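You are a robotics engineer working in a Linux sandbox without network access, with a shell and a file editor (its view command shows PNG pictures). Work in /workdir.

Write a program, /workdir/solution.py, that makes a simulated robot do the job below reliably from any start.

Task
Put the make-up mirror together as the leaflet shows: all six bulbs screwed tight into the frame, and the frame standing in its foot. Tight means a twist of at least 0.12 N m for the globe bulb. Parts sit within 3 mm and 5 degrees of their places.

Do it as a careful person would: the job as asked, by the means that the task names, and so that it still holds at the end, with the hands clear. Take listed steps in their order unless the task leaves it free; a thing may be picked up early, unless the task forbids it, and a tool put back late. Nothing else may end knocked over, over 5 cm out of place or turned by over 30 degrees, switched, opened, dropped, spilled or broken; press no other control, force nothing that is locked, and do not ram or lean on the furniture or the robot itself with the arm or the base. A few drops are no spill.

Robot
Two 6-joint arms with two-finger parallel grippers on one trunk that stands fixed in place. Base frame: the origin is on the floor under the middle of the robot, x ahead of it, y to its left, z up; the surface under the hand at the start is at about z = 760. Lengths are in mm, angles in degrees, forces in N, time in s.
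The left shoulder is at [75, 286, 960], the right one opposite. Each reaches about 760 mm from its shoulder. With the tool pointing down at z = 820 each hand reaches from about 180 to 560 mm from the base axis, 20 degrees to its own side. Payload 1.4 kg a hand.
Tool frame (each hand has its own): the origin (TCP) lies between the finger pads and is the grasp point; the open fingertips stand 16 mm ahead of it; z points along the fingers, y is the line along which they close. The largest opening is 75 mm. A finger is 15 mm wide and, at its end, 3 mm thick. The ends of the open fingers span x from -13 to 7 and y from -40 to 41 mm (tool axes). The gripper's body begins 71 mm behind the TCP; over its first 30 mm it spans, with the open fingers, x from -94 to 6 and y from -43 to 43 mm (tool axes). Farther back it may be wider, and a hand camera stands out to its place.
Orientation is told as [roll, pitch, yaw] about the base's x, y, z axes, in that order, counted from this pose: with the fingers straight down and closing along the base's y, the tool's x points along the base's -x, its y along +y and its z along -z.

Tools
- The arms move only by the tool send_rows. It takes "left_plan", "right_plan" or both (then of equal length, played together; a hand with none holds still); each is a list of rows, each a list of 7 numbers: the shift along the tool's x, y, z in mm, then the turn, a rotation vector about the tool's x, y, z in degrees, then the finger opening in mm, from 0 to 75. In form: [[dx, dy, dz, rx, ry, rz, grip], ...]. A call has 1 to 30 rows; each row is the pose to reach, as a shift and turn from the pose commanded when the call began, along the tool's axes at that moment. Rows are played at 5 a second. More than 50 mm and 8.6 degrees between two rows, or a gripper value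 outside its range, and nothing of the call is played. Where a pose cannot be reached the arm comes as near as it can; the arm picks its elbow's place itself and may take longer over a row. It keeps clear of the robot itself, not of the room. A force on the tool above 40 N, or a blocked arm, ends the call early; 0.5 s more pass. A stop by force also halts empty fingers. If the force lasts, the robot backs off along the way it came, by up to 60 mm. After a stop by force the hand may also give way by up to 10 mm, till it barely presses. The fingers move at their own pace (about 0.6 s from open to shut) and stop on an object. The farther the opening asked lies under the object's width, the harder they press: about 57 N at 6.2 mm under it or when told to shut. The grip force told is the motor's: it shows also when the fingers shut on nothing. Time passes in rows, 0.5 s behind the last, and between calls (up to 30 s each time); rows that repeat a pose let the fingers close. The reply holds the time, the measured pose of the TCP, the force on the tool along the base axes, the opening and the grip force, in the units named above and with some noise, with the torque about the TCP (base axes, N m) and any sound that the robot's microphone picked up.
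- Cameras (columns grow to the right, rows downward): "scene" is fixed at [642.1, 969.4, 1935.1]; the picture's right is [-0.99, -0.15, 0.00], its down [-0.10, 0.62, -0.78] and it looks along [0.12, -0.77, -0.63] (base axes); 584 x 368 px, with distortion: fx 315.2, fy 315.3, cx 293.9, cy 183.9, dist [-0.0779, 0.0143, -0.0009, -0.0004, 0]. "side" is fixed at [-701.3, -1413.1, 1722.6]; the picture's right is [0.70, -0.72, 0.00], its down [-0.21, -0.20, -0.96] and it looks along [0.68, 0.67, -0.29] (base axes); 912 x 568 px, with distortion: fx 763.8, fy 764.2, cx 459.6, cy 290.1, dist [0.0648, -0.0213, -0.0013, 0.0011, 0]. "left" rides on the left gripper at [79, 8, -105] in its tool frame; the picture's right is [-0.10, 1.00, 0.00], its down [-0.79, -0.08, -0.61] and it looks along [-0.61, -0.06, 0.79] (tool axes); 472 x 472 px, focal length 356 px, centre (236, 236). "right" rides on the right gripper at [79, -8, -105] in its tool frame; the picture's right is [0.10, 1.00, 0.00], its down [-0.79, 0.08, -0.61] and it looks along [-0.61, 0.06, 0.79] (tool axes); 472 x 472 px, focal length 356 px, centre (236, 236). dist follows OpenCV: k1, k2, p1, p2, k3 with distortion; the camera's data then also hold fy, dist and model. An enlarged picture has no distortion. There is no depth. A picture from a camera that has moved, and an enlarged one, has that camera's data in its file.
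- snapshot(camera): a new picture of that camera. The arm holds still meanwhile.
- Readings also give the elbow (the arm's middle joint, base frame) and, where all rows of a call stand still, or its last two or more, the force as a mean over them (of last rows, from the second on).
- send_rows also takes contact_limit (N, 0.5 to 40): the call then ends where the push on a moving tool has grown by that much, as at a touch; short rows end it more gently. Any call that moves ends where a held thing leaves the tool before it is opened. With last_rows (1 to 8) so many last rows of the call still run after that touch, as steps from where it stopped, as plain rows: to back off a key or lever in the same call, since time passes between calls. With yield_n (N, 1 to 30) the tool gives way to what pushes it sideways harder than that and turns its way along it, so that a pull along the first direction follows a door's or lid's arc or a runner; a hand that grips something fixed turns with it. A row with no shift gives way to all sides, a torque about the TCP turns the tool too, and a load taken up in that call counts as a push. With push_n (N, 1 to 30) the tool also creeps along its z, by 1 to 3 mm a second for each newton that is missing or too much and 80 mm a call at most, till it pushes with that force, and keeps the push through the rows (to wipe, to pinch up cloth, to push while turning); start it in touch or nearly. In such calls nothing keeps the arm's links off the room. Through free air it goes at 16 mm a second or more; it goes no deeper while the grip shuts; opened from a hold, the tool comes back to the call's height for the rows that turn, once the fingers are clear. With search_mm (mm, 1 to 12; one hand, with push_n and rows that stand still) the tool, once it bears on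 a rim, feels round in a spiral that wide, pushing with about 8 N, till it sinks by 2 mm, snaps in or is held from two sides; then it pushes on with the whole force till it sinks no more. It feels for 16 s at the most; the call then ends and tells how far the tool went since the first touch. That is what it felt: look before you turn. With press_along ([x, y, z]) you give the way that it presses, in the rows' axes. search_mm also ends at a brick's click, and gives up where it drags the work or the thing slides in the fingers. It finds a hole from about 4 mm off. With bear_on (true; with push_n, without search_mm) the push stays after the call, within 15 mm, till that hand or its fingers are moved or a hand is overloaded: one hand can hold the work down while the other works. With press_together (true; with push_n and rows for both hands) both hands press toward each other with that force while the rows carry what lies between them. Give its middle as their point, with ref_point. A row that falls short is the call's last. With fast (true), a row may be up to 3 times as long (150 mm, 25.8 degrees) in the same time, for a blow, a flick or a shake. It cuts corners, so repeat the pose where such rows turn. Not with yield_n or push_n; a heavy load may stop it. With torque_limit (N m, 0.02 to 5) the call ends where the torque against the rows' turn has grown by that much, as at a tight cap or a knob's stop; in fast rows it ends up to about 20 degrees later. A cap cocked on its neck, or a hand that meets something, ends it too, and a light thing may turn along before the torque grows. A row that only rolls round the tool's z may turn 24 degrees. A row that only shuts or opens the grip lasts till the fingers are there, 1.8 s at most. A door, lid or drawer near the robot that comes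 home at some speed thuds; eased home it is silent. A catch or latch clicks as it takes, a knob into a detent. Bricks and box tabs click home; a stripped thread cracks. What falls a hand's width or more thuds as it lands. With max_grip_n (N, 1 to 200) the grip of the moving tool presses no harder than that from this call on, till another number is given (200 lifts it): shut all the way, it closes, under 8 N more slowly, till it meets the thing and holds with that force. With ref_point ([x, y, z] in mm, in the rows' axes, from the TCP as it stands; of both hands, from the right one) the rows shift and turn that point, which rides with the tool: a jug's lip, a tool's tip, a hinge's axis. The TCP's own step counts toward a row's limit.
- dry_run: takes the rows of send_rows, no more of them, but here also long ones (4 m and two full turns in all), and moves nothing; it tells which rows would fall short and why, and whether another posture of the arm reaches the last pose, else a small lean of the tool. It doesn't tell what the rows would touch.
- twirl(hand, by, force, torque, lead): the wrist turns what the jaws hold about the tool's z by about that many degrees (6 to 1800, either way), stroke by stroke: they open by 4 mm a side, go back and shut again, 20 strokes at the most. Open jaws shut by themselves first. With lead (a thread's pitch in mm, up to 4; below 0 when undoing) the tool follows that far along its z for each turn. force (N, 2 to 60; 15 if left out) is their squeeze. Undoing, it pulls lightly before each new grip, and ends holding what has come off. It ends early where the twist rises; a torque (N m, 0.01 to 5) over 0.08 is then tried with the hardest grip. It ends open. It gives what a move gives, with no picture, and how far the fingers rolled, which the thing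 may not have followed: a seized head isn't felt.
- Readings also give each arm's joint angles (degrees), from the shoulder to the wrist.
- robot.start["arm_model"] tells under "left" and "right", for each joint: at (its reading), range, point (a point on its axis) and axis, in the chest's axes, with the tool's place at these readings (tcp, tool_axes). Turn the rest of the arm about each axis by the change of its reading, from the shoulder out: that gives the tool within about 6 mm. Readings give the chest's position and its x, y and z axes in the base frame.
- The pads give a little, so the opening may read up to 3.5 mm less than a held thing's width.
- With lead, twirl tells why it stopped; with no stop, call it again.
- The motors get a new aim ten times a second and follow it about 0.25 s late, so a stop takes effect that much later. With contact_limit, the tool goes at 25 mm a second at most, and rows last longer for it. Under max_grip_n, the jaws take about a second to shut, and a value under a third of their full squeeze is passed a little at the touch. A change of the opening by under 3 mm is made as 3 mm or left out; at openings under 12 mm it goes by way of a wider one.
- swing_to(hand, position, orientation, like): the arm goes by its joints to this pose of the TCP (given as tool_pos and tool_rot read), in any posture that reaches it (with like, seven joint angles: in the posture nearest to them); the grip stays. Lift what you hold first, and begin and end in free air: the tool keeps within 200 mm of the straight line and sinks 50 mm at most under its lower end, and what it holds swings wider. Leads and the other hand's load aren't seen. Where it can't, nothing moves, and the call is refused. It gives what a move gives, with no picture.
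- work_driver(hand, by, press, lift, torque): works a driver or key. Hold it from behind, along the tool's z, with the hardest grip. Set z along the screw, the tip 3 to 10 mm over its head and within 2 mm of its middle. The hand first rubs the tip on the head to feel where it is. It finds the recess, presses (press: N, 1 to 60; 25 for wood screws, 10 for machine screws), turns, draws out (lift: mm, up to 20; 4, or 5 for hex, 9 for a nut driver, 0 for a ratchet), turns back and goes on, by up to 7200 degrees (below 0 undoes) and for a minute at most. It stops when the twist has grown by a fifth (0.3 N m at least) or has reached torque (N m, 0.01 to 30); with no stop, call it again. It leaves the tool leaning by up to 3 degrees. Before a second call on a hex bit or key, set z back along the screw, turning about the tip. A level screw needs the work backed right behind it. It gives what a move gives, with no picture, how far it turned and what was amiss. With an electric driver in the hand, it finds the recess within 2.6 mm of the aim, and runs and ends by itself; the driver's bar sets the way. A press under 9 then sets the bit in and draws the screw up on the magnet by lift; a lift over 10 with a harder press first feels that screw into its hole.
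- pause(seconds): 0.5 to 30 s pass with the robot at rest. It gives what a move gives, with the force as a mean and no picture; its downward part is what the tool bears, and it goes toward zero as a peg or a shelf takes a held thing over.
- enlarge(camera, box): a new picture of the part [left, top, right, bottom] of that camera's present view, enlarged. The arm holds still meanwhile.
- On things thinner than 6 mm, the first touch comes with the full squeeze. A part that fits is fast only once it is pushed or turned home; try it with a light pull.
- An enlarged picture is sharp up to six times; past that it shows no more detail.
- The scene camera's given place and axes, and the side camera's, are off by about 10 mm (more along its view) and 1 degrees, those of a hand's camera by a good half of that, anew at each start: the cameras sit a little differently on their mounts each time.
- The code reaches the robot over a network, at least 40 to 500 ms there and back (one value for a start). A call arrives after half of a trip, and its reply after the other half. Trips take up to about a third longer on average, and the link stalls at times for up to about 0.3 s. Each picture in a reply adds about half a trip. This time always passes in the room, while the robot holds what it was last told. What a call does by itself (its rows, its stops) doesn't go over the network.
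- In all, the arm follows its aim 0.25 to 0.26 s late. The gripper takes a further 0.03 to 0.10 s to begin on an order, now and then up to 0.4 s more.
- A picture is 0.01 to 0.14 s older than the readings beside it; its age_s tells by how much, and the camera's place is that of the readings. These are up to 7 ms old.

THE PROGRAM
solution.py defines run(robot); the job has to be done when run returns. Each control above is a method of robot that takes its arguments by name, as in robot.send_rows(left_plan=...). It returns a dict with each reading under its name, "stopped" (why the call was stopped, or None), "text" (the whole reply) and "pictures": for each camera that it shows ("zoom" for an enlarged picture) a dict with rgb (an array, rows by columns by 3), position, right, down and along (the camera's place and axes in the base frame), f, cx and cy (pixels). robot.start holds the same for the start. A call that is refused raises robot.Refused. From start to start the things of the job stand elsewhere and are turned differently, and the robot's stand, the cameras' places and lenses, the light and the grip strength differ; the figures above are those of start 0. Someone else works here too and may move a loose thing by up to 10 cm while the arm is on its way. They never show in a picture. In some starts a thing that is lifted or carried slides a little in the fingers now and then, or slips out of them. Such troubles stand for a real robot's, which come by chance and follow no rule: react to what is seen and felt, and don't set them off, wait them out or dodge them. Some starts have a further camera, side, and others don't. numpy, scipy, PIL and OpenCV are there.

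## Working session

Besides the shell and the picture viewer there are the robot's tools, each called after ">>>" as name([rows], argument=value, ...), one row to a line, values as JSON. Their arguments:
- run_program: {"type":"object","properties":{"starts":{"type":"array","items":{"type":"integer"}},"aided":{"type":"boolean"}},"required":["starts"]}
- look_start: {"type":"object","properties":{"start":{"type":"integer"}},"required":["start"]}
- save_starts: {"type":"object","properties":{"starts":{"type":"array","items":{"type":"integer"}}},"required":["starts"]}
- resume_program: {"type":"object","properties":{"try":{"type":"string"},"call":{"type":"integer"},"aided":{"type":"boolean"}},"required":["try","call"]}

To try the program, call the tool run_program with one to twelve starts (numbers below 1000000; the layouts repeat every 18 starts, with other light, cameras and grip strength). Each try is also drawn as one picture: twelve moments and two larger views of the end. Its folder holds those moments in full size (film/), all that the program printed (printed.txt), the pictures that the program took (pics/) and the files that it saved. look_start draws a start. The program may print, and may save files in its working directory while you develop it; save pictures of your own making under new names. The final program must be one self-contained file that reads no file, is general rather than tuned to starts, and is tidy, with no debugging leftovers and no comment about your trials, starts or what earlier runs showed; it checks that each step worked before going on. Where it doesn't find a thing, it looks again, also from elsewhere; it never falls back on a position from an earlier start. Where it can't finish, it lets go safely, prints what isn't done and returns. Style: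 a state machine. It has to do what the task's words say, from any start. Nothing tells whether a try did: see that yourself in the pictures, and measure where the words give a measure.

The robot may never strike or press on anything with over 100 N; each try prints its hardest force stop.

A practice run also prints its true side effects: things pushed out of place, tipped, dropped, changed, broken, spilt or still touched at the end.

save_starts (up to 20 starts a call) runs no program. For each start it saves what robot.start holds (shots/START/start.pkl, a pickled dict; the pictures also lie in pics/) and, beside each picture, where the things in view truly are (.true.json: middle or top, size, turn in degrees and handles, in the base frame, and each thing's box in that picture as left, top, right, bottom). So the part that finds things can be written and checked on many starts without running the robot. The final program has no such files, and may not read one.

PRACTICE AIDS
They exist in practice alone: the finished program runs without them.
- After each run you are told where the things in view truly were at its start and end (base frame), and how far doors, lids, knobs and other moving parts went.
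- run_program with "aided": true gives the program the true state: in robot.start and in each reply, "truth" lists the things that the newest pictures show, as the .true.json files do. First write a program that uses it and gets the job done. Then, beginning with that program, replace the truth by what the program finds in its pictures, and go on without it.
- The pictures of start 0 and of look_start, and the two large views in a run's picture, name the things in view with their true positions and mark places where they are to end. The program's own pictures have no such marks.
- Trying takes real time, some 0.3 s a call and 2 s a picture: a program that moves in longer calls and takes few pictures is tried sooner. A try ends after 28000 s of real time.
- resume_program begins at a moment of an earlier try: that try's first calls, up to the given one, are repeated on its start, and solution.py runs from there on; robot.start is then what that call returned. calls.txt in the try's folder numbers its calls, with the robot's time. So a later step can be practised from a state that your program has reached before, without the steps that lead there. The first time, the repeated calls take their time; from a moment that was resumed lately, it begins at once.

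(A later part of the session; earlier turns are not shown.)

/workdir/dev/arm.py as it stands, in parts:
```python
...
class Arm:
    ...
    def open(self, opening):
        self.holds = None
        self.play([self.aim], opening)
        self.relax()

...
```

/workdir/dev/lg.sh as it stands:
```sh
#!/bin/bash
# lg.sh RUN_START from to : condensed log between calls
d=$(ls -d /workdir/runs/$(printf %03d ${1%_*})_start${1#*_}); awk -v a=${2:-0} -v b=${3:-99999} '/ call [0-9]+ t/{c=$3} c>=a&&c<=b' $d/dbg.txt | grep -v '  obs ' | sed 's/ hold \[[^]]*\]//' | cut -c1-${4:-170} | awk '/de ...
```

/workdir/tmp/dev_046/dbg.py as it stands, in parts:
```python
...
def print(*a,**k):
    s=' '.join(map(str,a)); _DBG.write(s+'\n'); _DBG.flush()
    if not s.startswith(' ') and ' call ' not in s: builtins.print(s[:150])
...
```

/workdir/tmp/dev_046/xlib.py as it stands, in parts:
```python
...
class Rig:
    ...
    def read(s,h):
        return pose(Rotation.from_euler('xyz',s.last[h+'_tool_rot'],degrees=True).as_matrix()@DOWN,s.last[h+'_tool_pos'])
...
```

View /workdir/runs/050_start30/film.png

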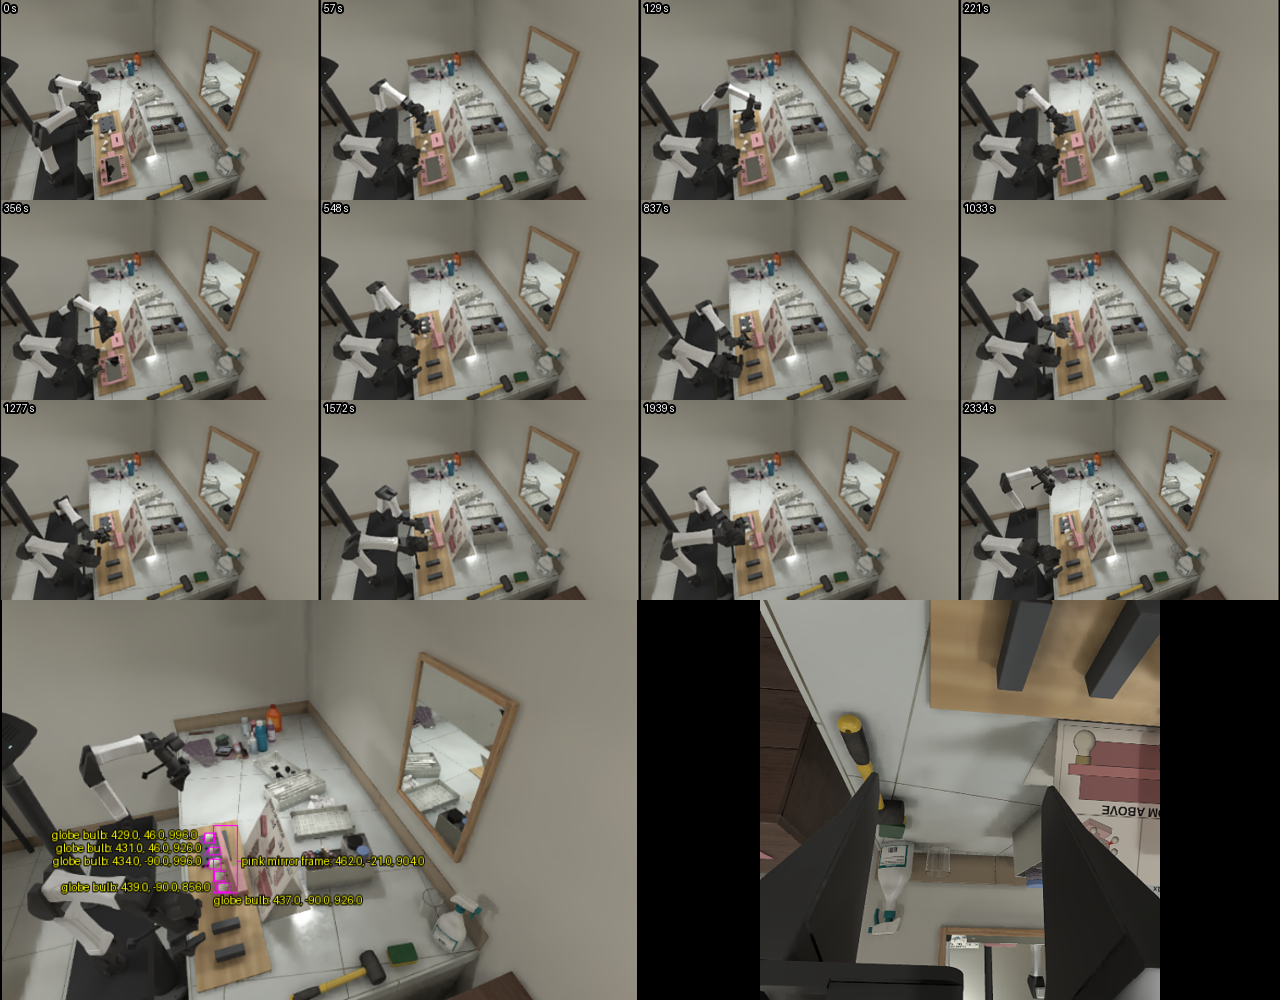

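```bash
cd /workdir/dev; ls ../runs/050_start30 | grep -v state_; ls ../runs/050_start30/film; ./lg.sh 50_30 0 99999 150 | grep -v "^  #[0-9]* \(left\|right\) again\|picked\| put " | head -120; ls /workdir; cat /workdir/NOTES* 2>/dev/null
```

```text
calls.txt
cams.pkl
dbg.txt
film
film.png
log.pkl
pics
printed.txt
solution.py
00_0s.png
01_57s.png
02_129s.png
03_221s.png
04_356s.png
05_548s.png
06_837s.png
07_1033s.png
08_1277s.png
09_1572s.png
10_1939s.png
11_2334s.png
survey call 0 t 0.0 cpu 0
  #48 scan (-93,290,17 127/-19) (38,384,16 46/1) (12,112,18 73/20) (-29,18,17 -133/1) (-58,-47,18 -43/0) (-59,102,17 -46/-19)
move_bulb call 48 t 90.2 cpu 22
move_bulb call 71 t 141.9 cpu 35
move_bulb call 95 t 197.2 cpu 48
move_bulb call 119 t 247.4 cpu 60
move_bulb call 142 t 300.0 cpu 72
move_bulb call 168 t 349.9 cpu 80
take_frame call 195 t 400.0 cpu 87
  #211 frame 22.4
  #213 frame 22.4
  #216 frame 22.4
stand_frame call 216 t 439.5 cpu 89
  #222 tongue [ 6.15  8.19  1.22 -7.42 10.56 27.61] F [-3.1, -3.2, -3.5]
  #227 tongue [ 6.09  8.2  -0.26 -4.56  7.78 13.08] F [0.1, 1.9, -1.2]
  #231 tongue [ 5.9   7.95 -0.46 -3.1   6.56  5.35] F [-0.3, -0.7, 0.7]
  #235 tongue [  0.46   2.09  -0.1   -1.46   1.28 -11.29] F [-2.3, -2.6, -2.6]
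  #237 tongue [  0.38   2.05  -0.13  -1.35   1.09 -11.24] F [-2.3, -2.6, -2.6]
  #241 tongue [ -0.38  -1.33  -0.09   0.63   0.6  -22.73] F [-3.2, -1.3, -1.4]
  #247 standing [ 0.06 -1.35  0.54 -4.57  0.06  0.27]
fetch call 247 t 483.2 cpu 92
  #263 watch 1 [ 66.85 -14.74] 367 (-70, 15)
start_bulb call 264 t 517.0 cpu 94
start_bulb: the frame is not where it was
recover call 268 t 523.2 cpu 95
survey call 285 t 555.9 cpu 99
  #292 standing [ 0.04 -1.31  0.5  -5.26  0.3   0.84]
  #330 scan (-34,228,32 23/-15) (37,295,32 -13/-15) (-34,164,33 18/-15) (35,165,33 -7/-15) (33,230,34 -10/-16) (-35,86,15 -24/-19)
move_bulb call 330 t 655.7 cpu 121
fetch call 353 t 701.6 cpu 127
  #369 watch 1 [ 66.29 -14.4 ] 368 (-70, 15)
start_bulb call 370 t 737.0 cpu 130
  #374 shift [ 0.29 -3.05  0.14]
  #378 bulb [-48.93   3.49  -4.95] tip [ 1.05 -5.63] slant 32.3 side -0.8
  #384 bulb [-37.69  -1.21   1.22] tip [-1.43  1.23] slant 32.3 side -0.8
  #391 bulb [-39.23   0.2   -1.41] tip [-0.02 -1.47] slant 32.3 side -0.8
  #391 lined up, error [-2.89 -1.9  -0.95]
  #395 bulb [-29.45   0.26  -0.57] tip [-0.12 -0.16] slant 32.7 side -1.4
try_bulb call 396 t 766.8 cpu 133
  #399 stays True [30.46  0.1   0.1 ] frame came 0.3
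screw call 403 t 775.0 cpu 134
28.5 26.5 24.7 23.8 23.3 22.8 22.0 22.0   #518 twists [0.1  0.19 0.18 0.2  0.03 0.2  0.2  0.08 0.21 0.31 0.25 0.48]
fetch call 518 t 958.3 cpu 139
  #533 watch 3 [ 66.32 -14.43] 365 (-70, 15)
start_bulb call 534 t 993.0 cpu 141
  #538 shift [ 0.19 -2.07  1.24]
  #542 bulb [-47.93  -0.29   1.32] tip [-1.78  0.58] slant 33.4 side 0.6
  #549 bulb [-37.58   1.3   -0.62] tip [ 1.26 -0.4 ] slant 33.4 side 0.6
  #549 lined up, error [-1.37 -1.51  0.66]
  #553 bulb [-31.39  -0.69  -1.22] tip [-0.5 -0.3] slant 35.1 side 0.1
  #557 bulb [-31.15  -0.12  -0.26] tip [-0.25  0.1 ] slant 35.6 side 0.5
  #561 bulb [-31.35  -0.1   -0.21] tip [-0.13  0.31] slant 35.7 side 1.4
  #565 bulb [-31.47   0.06  -1.64] tip [-0.16 -0.76] slant 35.7 side 1.4
try_bulb call 565 t 1029.0 cpu 144
  #568 stays False [34.96 -2.01 -0.07] frame came -0.6
  #571 stays False [49.51  0.27  3.59] frame came -0.4
start_bulb call 572 t 1035.8 cpu 146
  #576 shift [-1.14 -3.51  1.51]
  #580 bulb [-48.71  -0.04  -1.06] tip [ 0.03 -1.16] slant 35.7 side 1.4
  #587 bulb [-37.67   1.09  -0.9 ] tip [ 1.04 -0.94] slant 35.7 side 1.4
  #587 lined up, error [-0.96 -1.13  0.73]
  #591 bulb [-33.76  -2.66  -2.45] tip [-3.13 -1.61] slant 35.7 side 1.4
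  #595 bulb [-31.04   1.56  -0.03] tip [0.44 0.27] slant 34.1 side 1.5
  #599 bulb [-28.95   0.44  -0.47] tip [ 0.06 -0.03] slant 33.9 side 1.1
try_bulb call 600 t 1074.6 cpu 149
  #603 stays True [30.65 -0.07  0.78] frame came 2.2
screw call 607 t 1083.2 cpu 150
28.5 26.6 24.8 24.1 23.4 22.8 22.2 22.3   #731 twists [0.21 0.15 0.18 0.21 0.2  0.18 0.2  0.21 0.23 0.39 0.36 0.46]
fetch call 731 t 1280.8 cpu 156
  #746 watch 5 [66.65 -6.4 ] 368 (-70, 15)
start_bulb call 747 t 1317.0 cpu 159
  #751 shift [ 0.21 -1.6   0.71]
  #755 bulb [-48.11   0.25   0.36] tip [-0.85  0.63] slant 34.7 side -0.6
  #760 bulb [-38.99   0.42   0.04] tip [0.4  0.28] slant 34.7 side -0.6
  #760 lined up, error [ 1.76 -0.04  0.19]
  #764 bulb [-29.68  -0.17  -0.73] tip [-0.18 -0.22] slant 35.5 side -1.2
try_bulb call 765 t 1338.4 cpu 161
  #768 stays True [31.19 -0.31  1.07] frame came -0.0
screw call 772 t 1347.2 cpu 162
28.9 26.9 24.8 24.2 23.6 23.0 22.4   #886 twists [0.13 0.19 0.18 0.21 0.17 0.19 0.17 0.18 0.21 0.27 0.42]
fetch call 886 t 1528.5 cpu 167
  #901 watch 0 [ 76.94 -14.31] 368 (-50, 35)
start_bulb call 902 t 1563.7 cpu 171
  #906 shift [ 2.26 -2.54  0.95]
  #910 bulb [-45.91   0.06  -0.97] tip [-2.88 -1.63] slant 23.5 side -2.3
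  #917 bulb [-37.64   1.94  -1.76] tip [ 2.12 -1.71] slant 23.5 side -2.3
  #921 bulb [-38.42  -0.37   0.13] tip [-0.41  0.36] slant 23.5 side -2.3
  #921 lined up, error [-1.6  -1.24  0.51]
  #925 bulb [-29.42  -0.31  -0.12] tip [-0.3  -0.09] slant 24.3 side -1.9
try_bulb call 926 t 1590.1 cpu 174
  #929 stays True [30.06 -0.49  0.71] frame came -0.8
screw call 933 t 1598.0 cpu 175
28.6 26.7 24.7 24.0 23.4 22.7 22.2 22.3   #1060 twists [0.17 0.12 0.1  0.17 0.16 0.17 0.15 0.12 0.16 0.27 0.2  0.41]
fetch call 1060 t 1802.2 cpu 181
  #1077 watch 2 [ 76.2  -14.35] 368 (-55, 30)
start_bulb call 1078 t 1843.7 cpu 187
  #1082 shift [-0.6  -2.6   1.67]
  #1086 bulb [-47.97  -0.84  -0.55] tip [-2.24 -0.26] slant 26.4 side -1.4
  #1091 bulb [-39.26   0.79  -0.03] tip [0.74 0.26] slant 26.4 side -1.4
  #1091 lined up, error [-0.69 -0.13  0.76]
  #1095 bulb [-29.15  -0.25  -0.69] tip [-0.06  0.  ] slant 26.8 side -1.5
try_bulb call 1096 t 1865.7 cpu 189
  #1099 stays True [28.77 -0.48  1.49] frame came 4.8
screw call 1103 t 1874.2 cpu 190
28.6 26.7 24.7 24.0 23.4 22.7 22.2 22.2   #1229 twists [0.13 0.21 0.12 0.15 0.09 0.1  0.11 0.06 0.16 0.23 0.16 0.48]
fetch call 1229 t 2073.9 cpu 196
  #1244 watch 4 [ 66.31 -14.95] 370 (-70, 15)
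start_bulb call 1245 t 2108.8 cpu 199
  #1249 shift [-0.55 -1.99  1.39]
  #1253 bulb [-45.38   0.99  -0.5 ] tip [-0.42 -0.84] slant 25.4 side -0.1
  #1259 bulb [-38.37   0.58  -0.1 ] tip [ 0.6  -0.09] slant 25.4 side -0.1
  #1259 lined up, error [-0.73 -1.31  0.39]
  #1263 bulb [-29.43   0.29  -0.55] tip [-0.03 -0.06] slant 25.5 side -0.5
try_bulb call 1264 t 2131.7 cpu 201
  #1267 stays True [30.24 -0.29 -0.01] frame came 5.1
screw call 1271 t 2140.3 cpu 202
28.7 26.8 24.8 24.1 23.6 22.9 22.4   #1386 twists [0.15 0.15 0.16 0.14 0.07 0.17 0.14 0.16 0.14 0.33 0.39]
check call 1386 t 2323.7 cpu 207
  #1389 standing [ 0.54 -2.26  1.32 -7.35 -0.38  1.07]
The mirror stands in its foot, with all six bulbs tight.
__pycache__
dev
pics
runs
shots
solution.py
start0
tmp
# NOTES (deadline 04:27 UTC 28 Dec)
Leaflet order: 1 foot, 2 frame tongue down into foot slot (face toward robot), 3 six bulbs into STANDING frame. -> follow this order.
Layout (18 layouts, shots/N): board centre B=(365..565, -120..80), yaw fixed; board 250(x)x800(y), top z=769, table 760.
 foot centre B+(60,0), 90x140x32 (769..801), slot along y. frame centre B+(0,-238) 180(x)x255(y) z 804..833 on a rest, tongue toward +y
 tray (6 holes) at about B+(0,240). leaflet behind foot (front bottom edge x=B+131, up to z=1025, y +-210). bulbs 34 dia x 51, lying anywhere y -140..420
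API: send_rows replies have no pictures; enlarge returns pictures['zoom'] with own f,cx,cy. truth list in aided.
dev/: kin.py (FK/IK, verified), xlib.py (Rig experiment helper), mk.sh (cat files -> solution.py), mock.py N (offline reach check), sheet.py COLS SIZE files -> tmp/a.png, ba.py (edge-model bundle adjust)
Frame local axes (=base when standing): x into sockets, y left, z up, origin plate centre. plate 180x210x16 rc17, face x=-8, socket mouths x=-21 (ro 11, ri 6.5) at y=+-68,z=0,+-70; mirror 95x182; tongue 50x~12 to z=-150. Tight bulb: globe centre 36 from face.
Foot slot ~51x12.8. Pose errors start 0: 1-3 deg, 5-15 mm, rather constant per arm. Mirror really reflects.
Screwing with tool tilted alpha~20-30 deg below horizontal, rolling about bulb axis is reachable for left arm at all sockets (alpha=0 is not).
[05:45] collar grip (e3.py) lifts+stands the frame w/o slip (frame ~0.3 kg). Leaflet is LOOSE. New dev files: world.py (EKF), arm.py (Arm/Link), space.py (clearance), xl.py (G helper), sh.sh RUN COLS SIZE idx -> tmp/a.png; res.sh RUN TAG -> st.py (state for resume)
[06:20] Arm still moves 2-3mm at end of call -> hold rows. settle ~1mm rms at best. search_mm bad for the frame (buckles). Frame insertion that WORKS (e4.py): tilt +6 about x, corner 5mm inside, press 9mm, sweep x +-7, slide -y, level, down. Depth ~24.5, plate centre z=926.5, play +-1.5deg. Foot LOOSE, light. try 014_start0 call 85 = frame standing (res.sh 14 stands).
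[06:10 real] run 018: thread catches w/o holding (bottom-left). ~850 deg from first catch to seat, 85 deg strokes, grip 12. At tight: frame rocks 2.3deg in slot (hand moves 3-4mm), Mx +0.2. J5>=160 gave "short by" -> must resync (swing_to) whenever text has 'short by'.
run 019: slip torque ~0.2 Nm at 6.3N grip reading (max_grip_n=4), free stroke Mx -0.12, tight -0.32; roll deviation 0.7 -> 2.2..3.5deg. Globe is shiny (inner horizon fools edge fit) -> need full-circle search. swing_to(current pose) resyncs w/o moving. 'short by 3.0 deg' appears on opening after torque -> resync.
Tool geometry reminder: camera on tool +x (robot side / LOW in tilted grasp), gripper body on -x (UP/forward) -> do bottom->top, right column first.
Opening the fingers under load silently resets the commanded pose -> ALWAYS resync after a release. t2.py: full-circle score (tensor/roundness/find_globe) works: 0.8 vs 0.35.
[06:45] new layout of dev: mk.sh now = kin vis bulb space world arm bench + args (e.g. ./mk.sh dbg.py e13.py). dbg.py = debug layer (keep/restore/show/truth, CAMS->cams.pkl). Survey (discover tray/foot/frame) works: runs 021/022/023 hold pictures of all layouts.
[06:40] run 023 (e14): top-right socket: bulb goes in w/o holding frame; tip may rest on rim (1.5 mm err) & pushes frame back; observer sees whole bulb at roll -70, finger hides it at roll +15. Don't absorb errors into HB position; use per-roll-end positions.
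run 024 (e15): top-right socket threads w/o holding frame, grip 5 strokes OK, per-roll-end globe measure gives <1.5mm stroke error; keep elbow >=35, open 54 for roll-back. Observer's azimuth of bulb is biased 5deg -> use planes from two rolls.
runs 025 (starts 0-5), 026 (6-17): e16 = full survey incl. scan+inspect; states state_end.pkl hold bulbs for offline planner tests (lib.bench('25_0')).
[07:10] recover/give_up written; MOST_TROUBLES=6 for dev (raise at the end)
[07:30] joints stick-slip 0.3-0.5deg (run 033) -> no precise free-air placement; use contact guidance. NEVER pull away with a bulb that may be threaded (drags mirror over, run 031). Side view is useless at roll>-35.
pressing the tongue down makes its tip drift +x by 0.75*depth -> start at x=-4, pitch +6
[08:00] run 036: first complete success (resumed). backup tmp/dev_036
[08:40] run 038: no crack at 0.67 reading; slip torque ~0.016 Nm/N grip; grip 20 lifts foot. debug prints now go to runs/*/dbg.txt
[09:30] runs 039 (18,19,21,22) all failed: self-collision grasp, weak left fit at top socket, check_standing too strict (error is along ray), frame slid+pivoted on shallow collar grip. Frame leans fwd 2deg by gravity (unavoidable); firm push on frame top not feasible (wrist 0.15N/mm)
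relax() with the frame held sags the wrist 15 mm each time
```

```bash
cd /workdir && ls shots/0 shots/0/pics tmp | head -80; python3 -c "
import json,glob
for f in glob.glob('shots/0/pics/*scene*.true.json'): print(open(f).read()[:3000])"; grep -h -i "click\|thud\|crack\|sound\|heard" runs/050*/dbg.txt | sed 's/#[ 0-9]*//' | cut -c1-140 | sort | uniq -c | sort -rn | head
```

```text
shots/0:
pics
start.pkl

shots/0/pics:
000_left.json
000_left.png
000_left.true.json
000_right.json
000_right.png
000_right.true.json
000_scene.json
000_scene.png
000_scene.true.json
000_side.json
000_side.png
000_side.true.json

tmp:
a.png
b.png
dev_036
dev_046
g1.pkl
g2.pkl
log.pkl
loose0.pkl
loose1.pkl
loose10.pkl
loose11.pkl
loose12.pkl
loose13.pkl
loose14.pkl
loose15.pkl
loose16.pkl
loose17.pkl
loose2.pkl
loose3.pkl
loose4.pkl
loose5.pkl
loose6.pkl
loose7.pkl
loose8.pkl
loose9.pkl
o1
o2
ov0.png
ov1.png
ov2.png
state_atcollar.pkl
state_end.pkl
{"time_s": 0.0, "things": [{"name": "pink mirror frame", "centre": [415.0, -308.0, 818.0], "size": [180.0, 255.0, 29.0], "yaw": 180.0, "tilt": 0, "foot_top_z": [804.0, 833.0], "box": [360, 192, 397, 228]}, {"name": "globe bulb", "centre": [417.0, 321.0, 782.0], "size": [34.0, 34.0, 51.0], "yaw": 10.0, "tilt": 68, "foot_top_z": [754.0, 811.0], "box": [376, 317, 388, 329]}, {"name": "globe bulb", "centre": [315.0, 122.0, 783.0], "size": [34.0, 34.0, 51.0], "yaw": -58.0, "tilt": 70, "foot_top_z": [755.0, 811.0], "box": [400, 280, 408, 289]}, {"name": "globe bulb", "centre": [320.0, 279.0, 785.0], "size": [34.0, 34.0, 51.0], "yaw": 38.0, "tilt": 90, "foot_top_z": [765.0, 806.0], "box": [401, 311, 413, 323]}, {"name": "globe bulb", "centre": [499.0, 134.0, 783.0], "size": [34.0, 34.0, 51.0], "yaw": 52.0, "tilt": 70, "foot_top_z": [752.0, 814.0], "box":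 [356, 274, 365, 286]}, {"name": "globe bulb", "centre": [381.0, -57.0, 786.0], "size": [34.0, 34.0, 51.0], "yaw": 96.0, "tilt": 90, "foot_top_z": [763.0, 808.0], "box": [381, 246, 392, 253]}, {"name": "globe bulb", "centre": [317.0, -59.0, 786.0], "size": [34.0, 34.0, 51.0], "yaw": -93.0, "tilt": 90, "foot_top_z": [765.0, 807.0], "box": [395, 247, 406, 254]}, {"name": "mirror kit board", "centre": [415.0, -70.0, 782.0], "size": [800.0, 250.0, 44.0], "yaw": -90.0, "tilt": 0, "foot_top_z": [760.0, 804.0], "box": [349, 194, 416, 334]}, {"name": "pink mirror foot", "centre": [475.0, -70.0, 785.0], "size": [140.0, 90.0, 32.0], "yaw": -90.0, "tilt": 0, "foot_top_z": [769.0, 801.0], "box": [357, 232, 377, 260]}, {"name": "mirror kit leaflet", "centre": [643.0, -70.0, 893.0], "size": [420.0, 193.0, 265.0], "yaw": -90.0, "tilt": 0, "foot_top_z": [760.0, 1025.0], "box": [306, 175, 352, 283]}]}
```

```bash
cd /workdir && ls pics runs/00[1-4]*/pics | head -60; cat runs/050_start26/calls.txt | head -5
```

```text
pics:

runs/002_start17/pics:
000_left.json
000_left.png
000_right.json
000_right.png
000_scene.json
000_scene.png
000_side.json
000_side.png

runs/003_start14/pics:
000_left.json
000_left.png
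000_right.json
000_right.png
000_scene.json
000_scene.png
000_side.json
000_side.png
001_zoom.json
001_zoom.png
002_zoom.json
002_zoom.png
003_zoom.json
003_zoom.png
004_zoom.json
004_zoom.png
005_zoom.json
005_zoom.png
006_zoom.json
006_zoom.png
007_zoom.json
007_zoom.png
008_zoom.json
008_zoom.png

runs/004_start0/pics:
000_left.json
000_left.png
000_right.json
000_right.png
000_scene.json
000_scene.png
000_side.json
000_side.png
1 0.1 s snapshot
2 2.9 s send_rows
3 3.1 s snapshot
4 6.5 s send_rows
5 9.1 s send_rows
```

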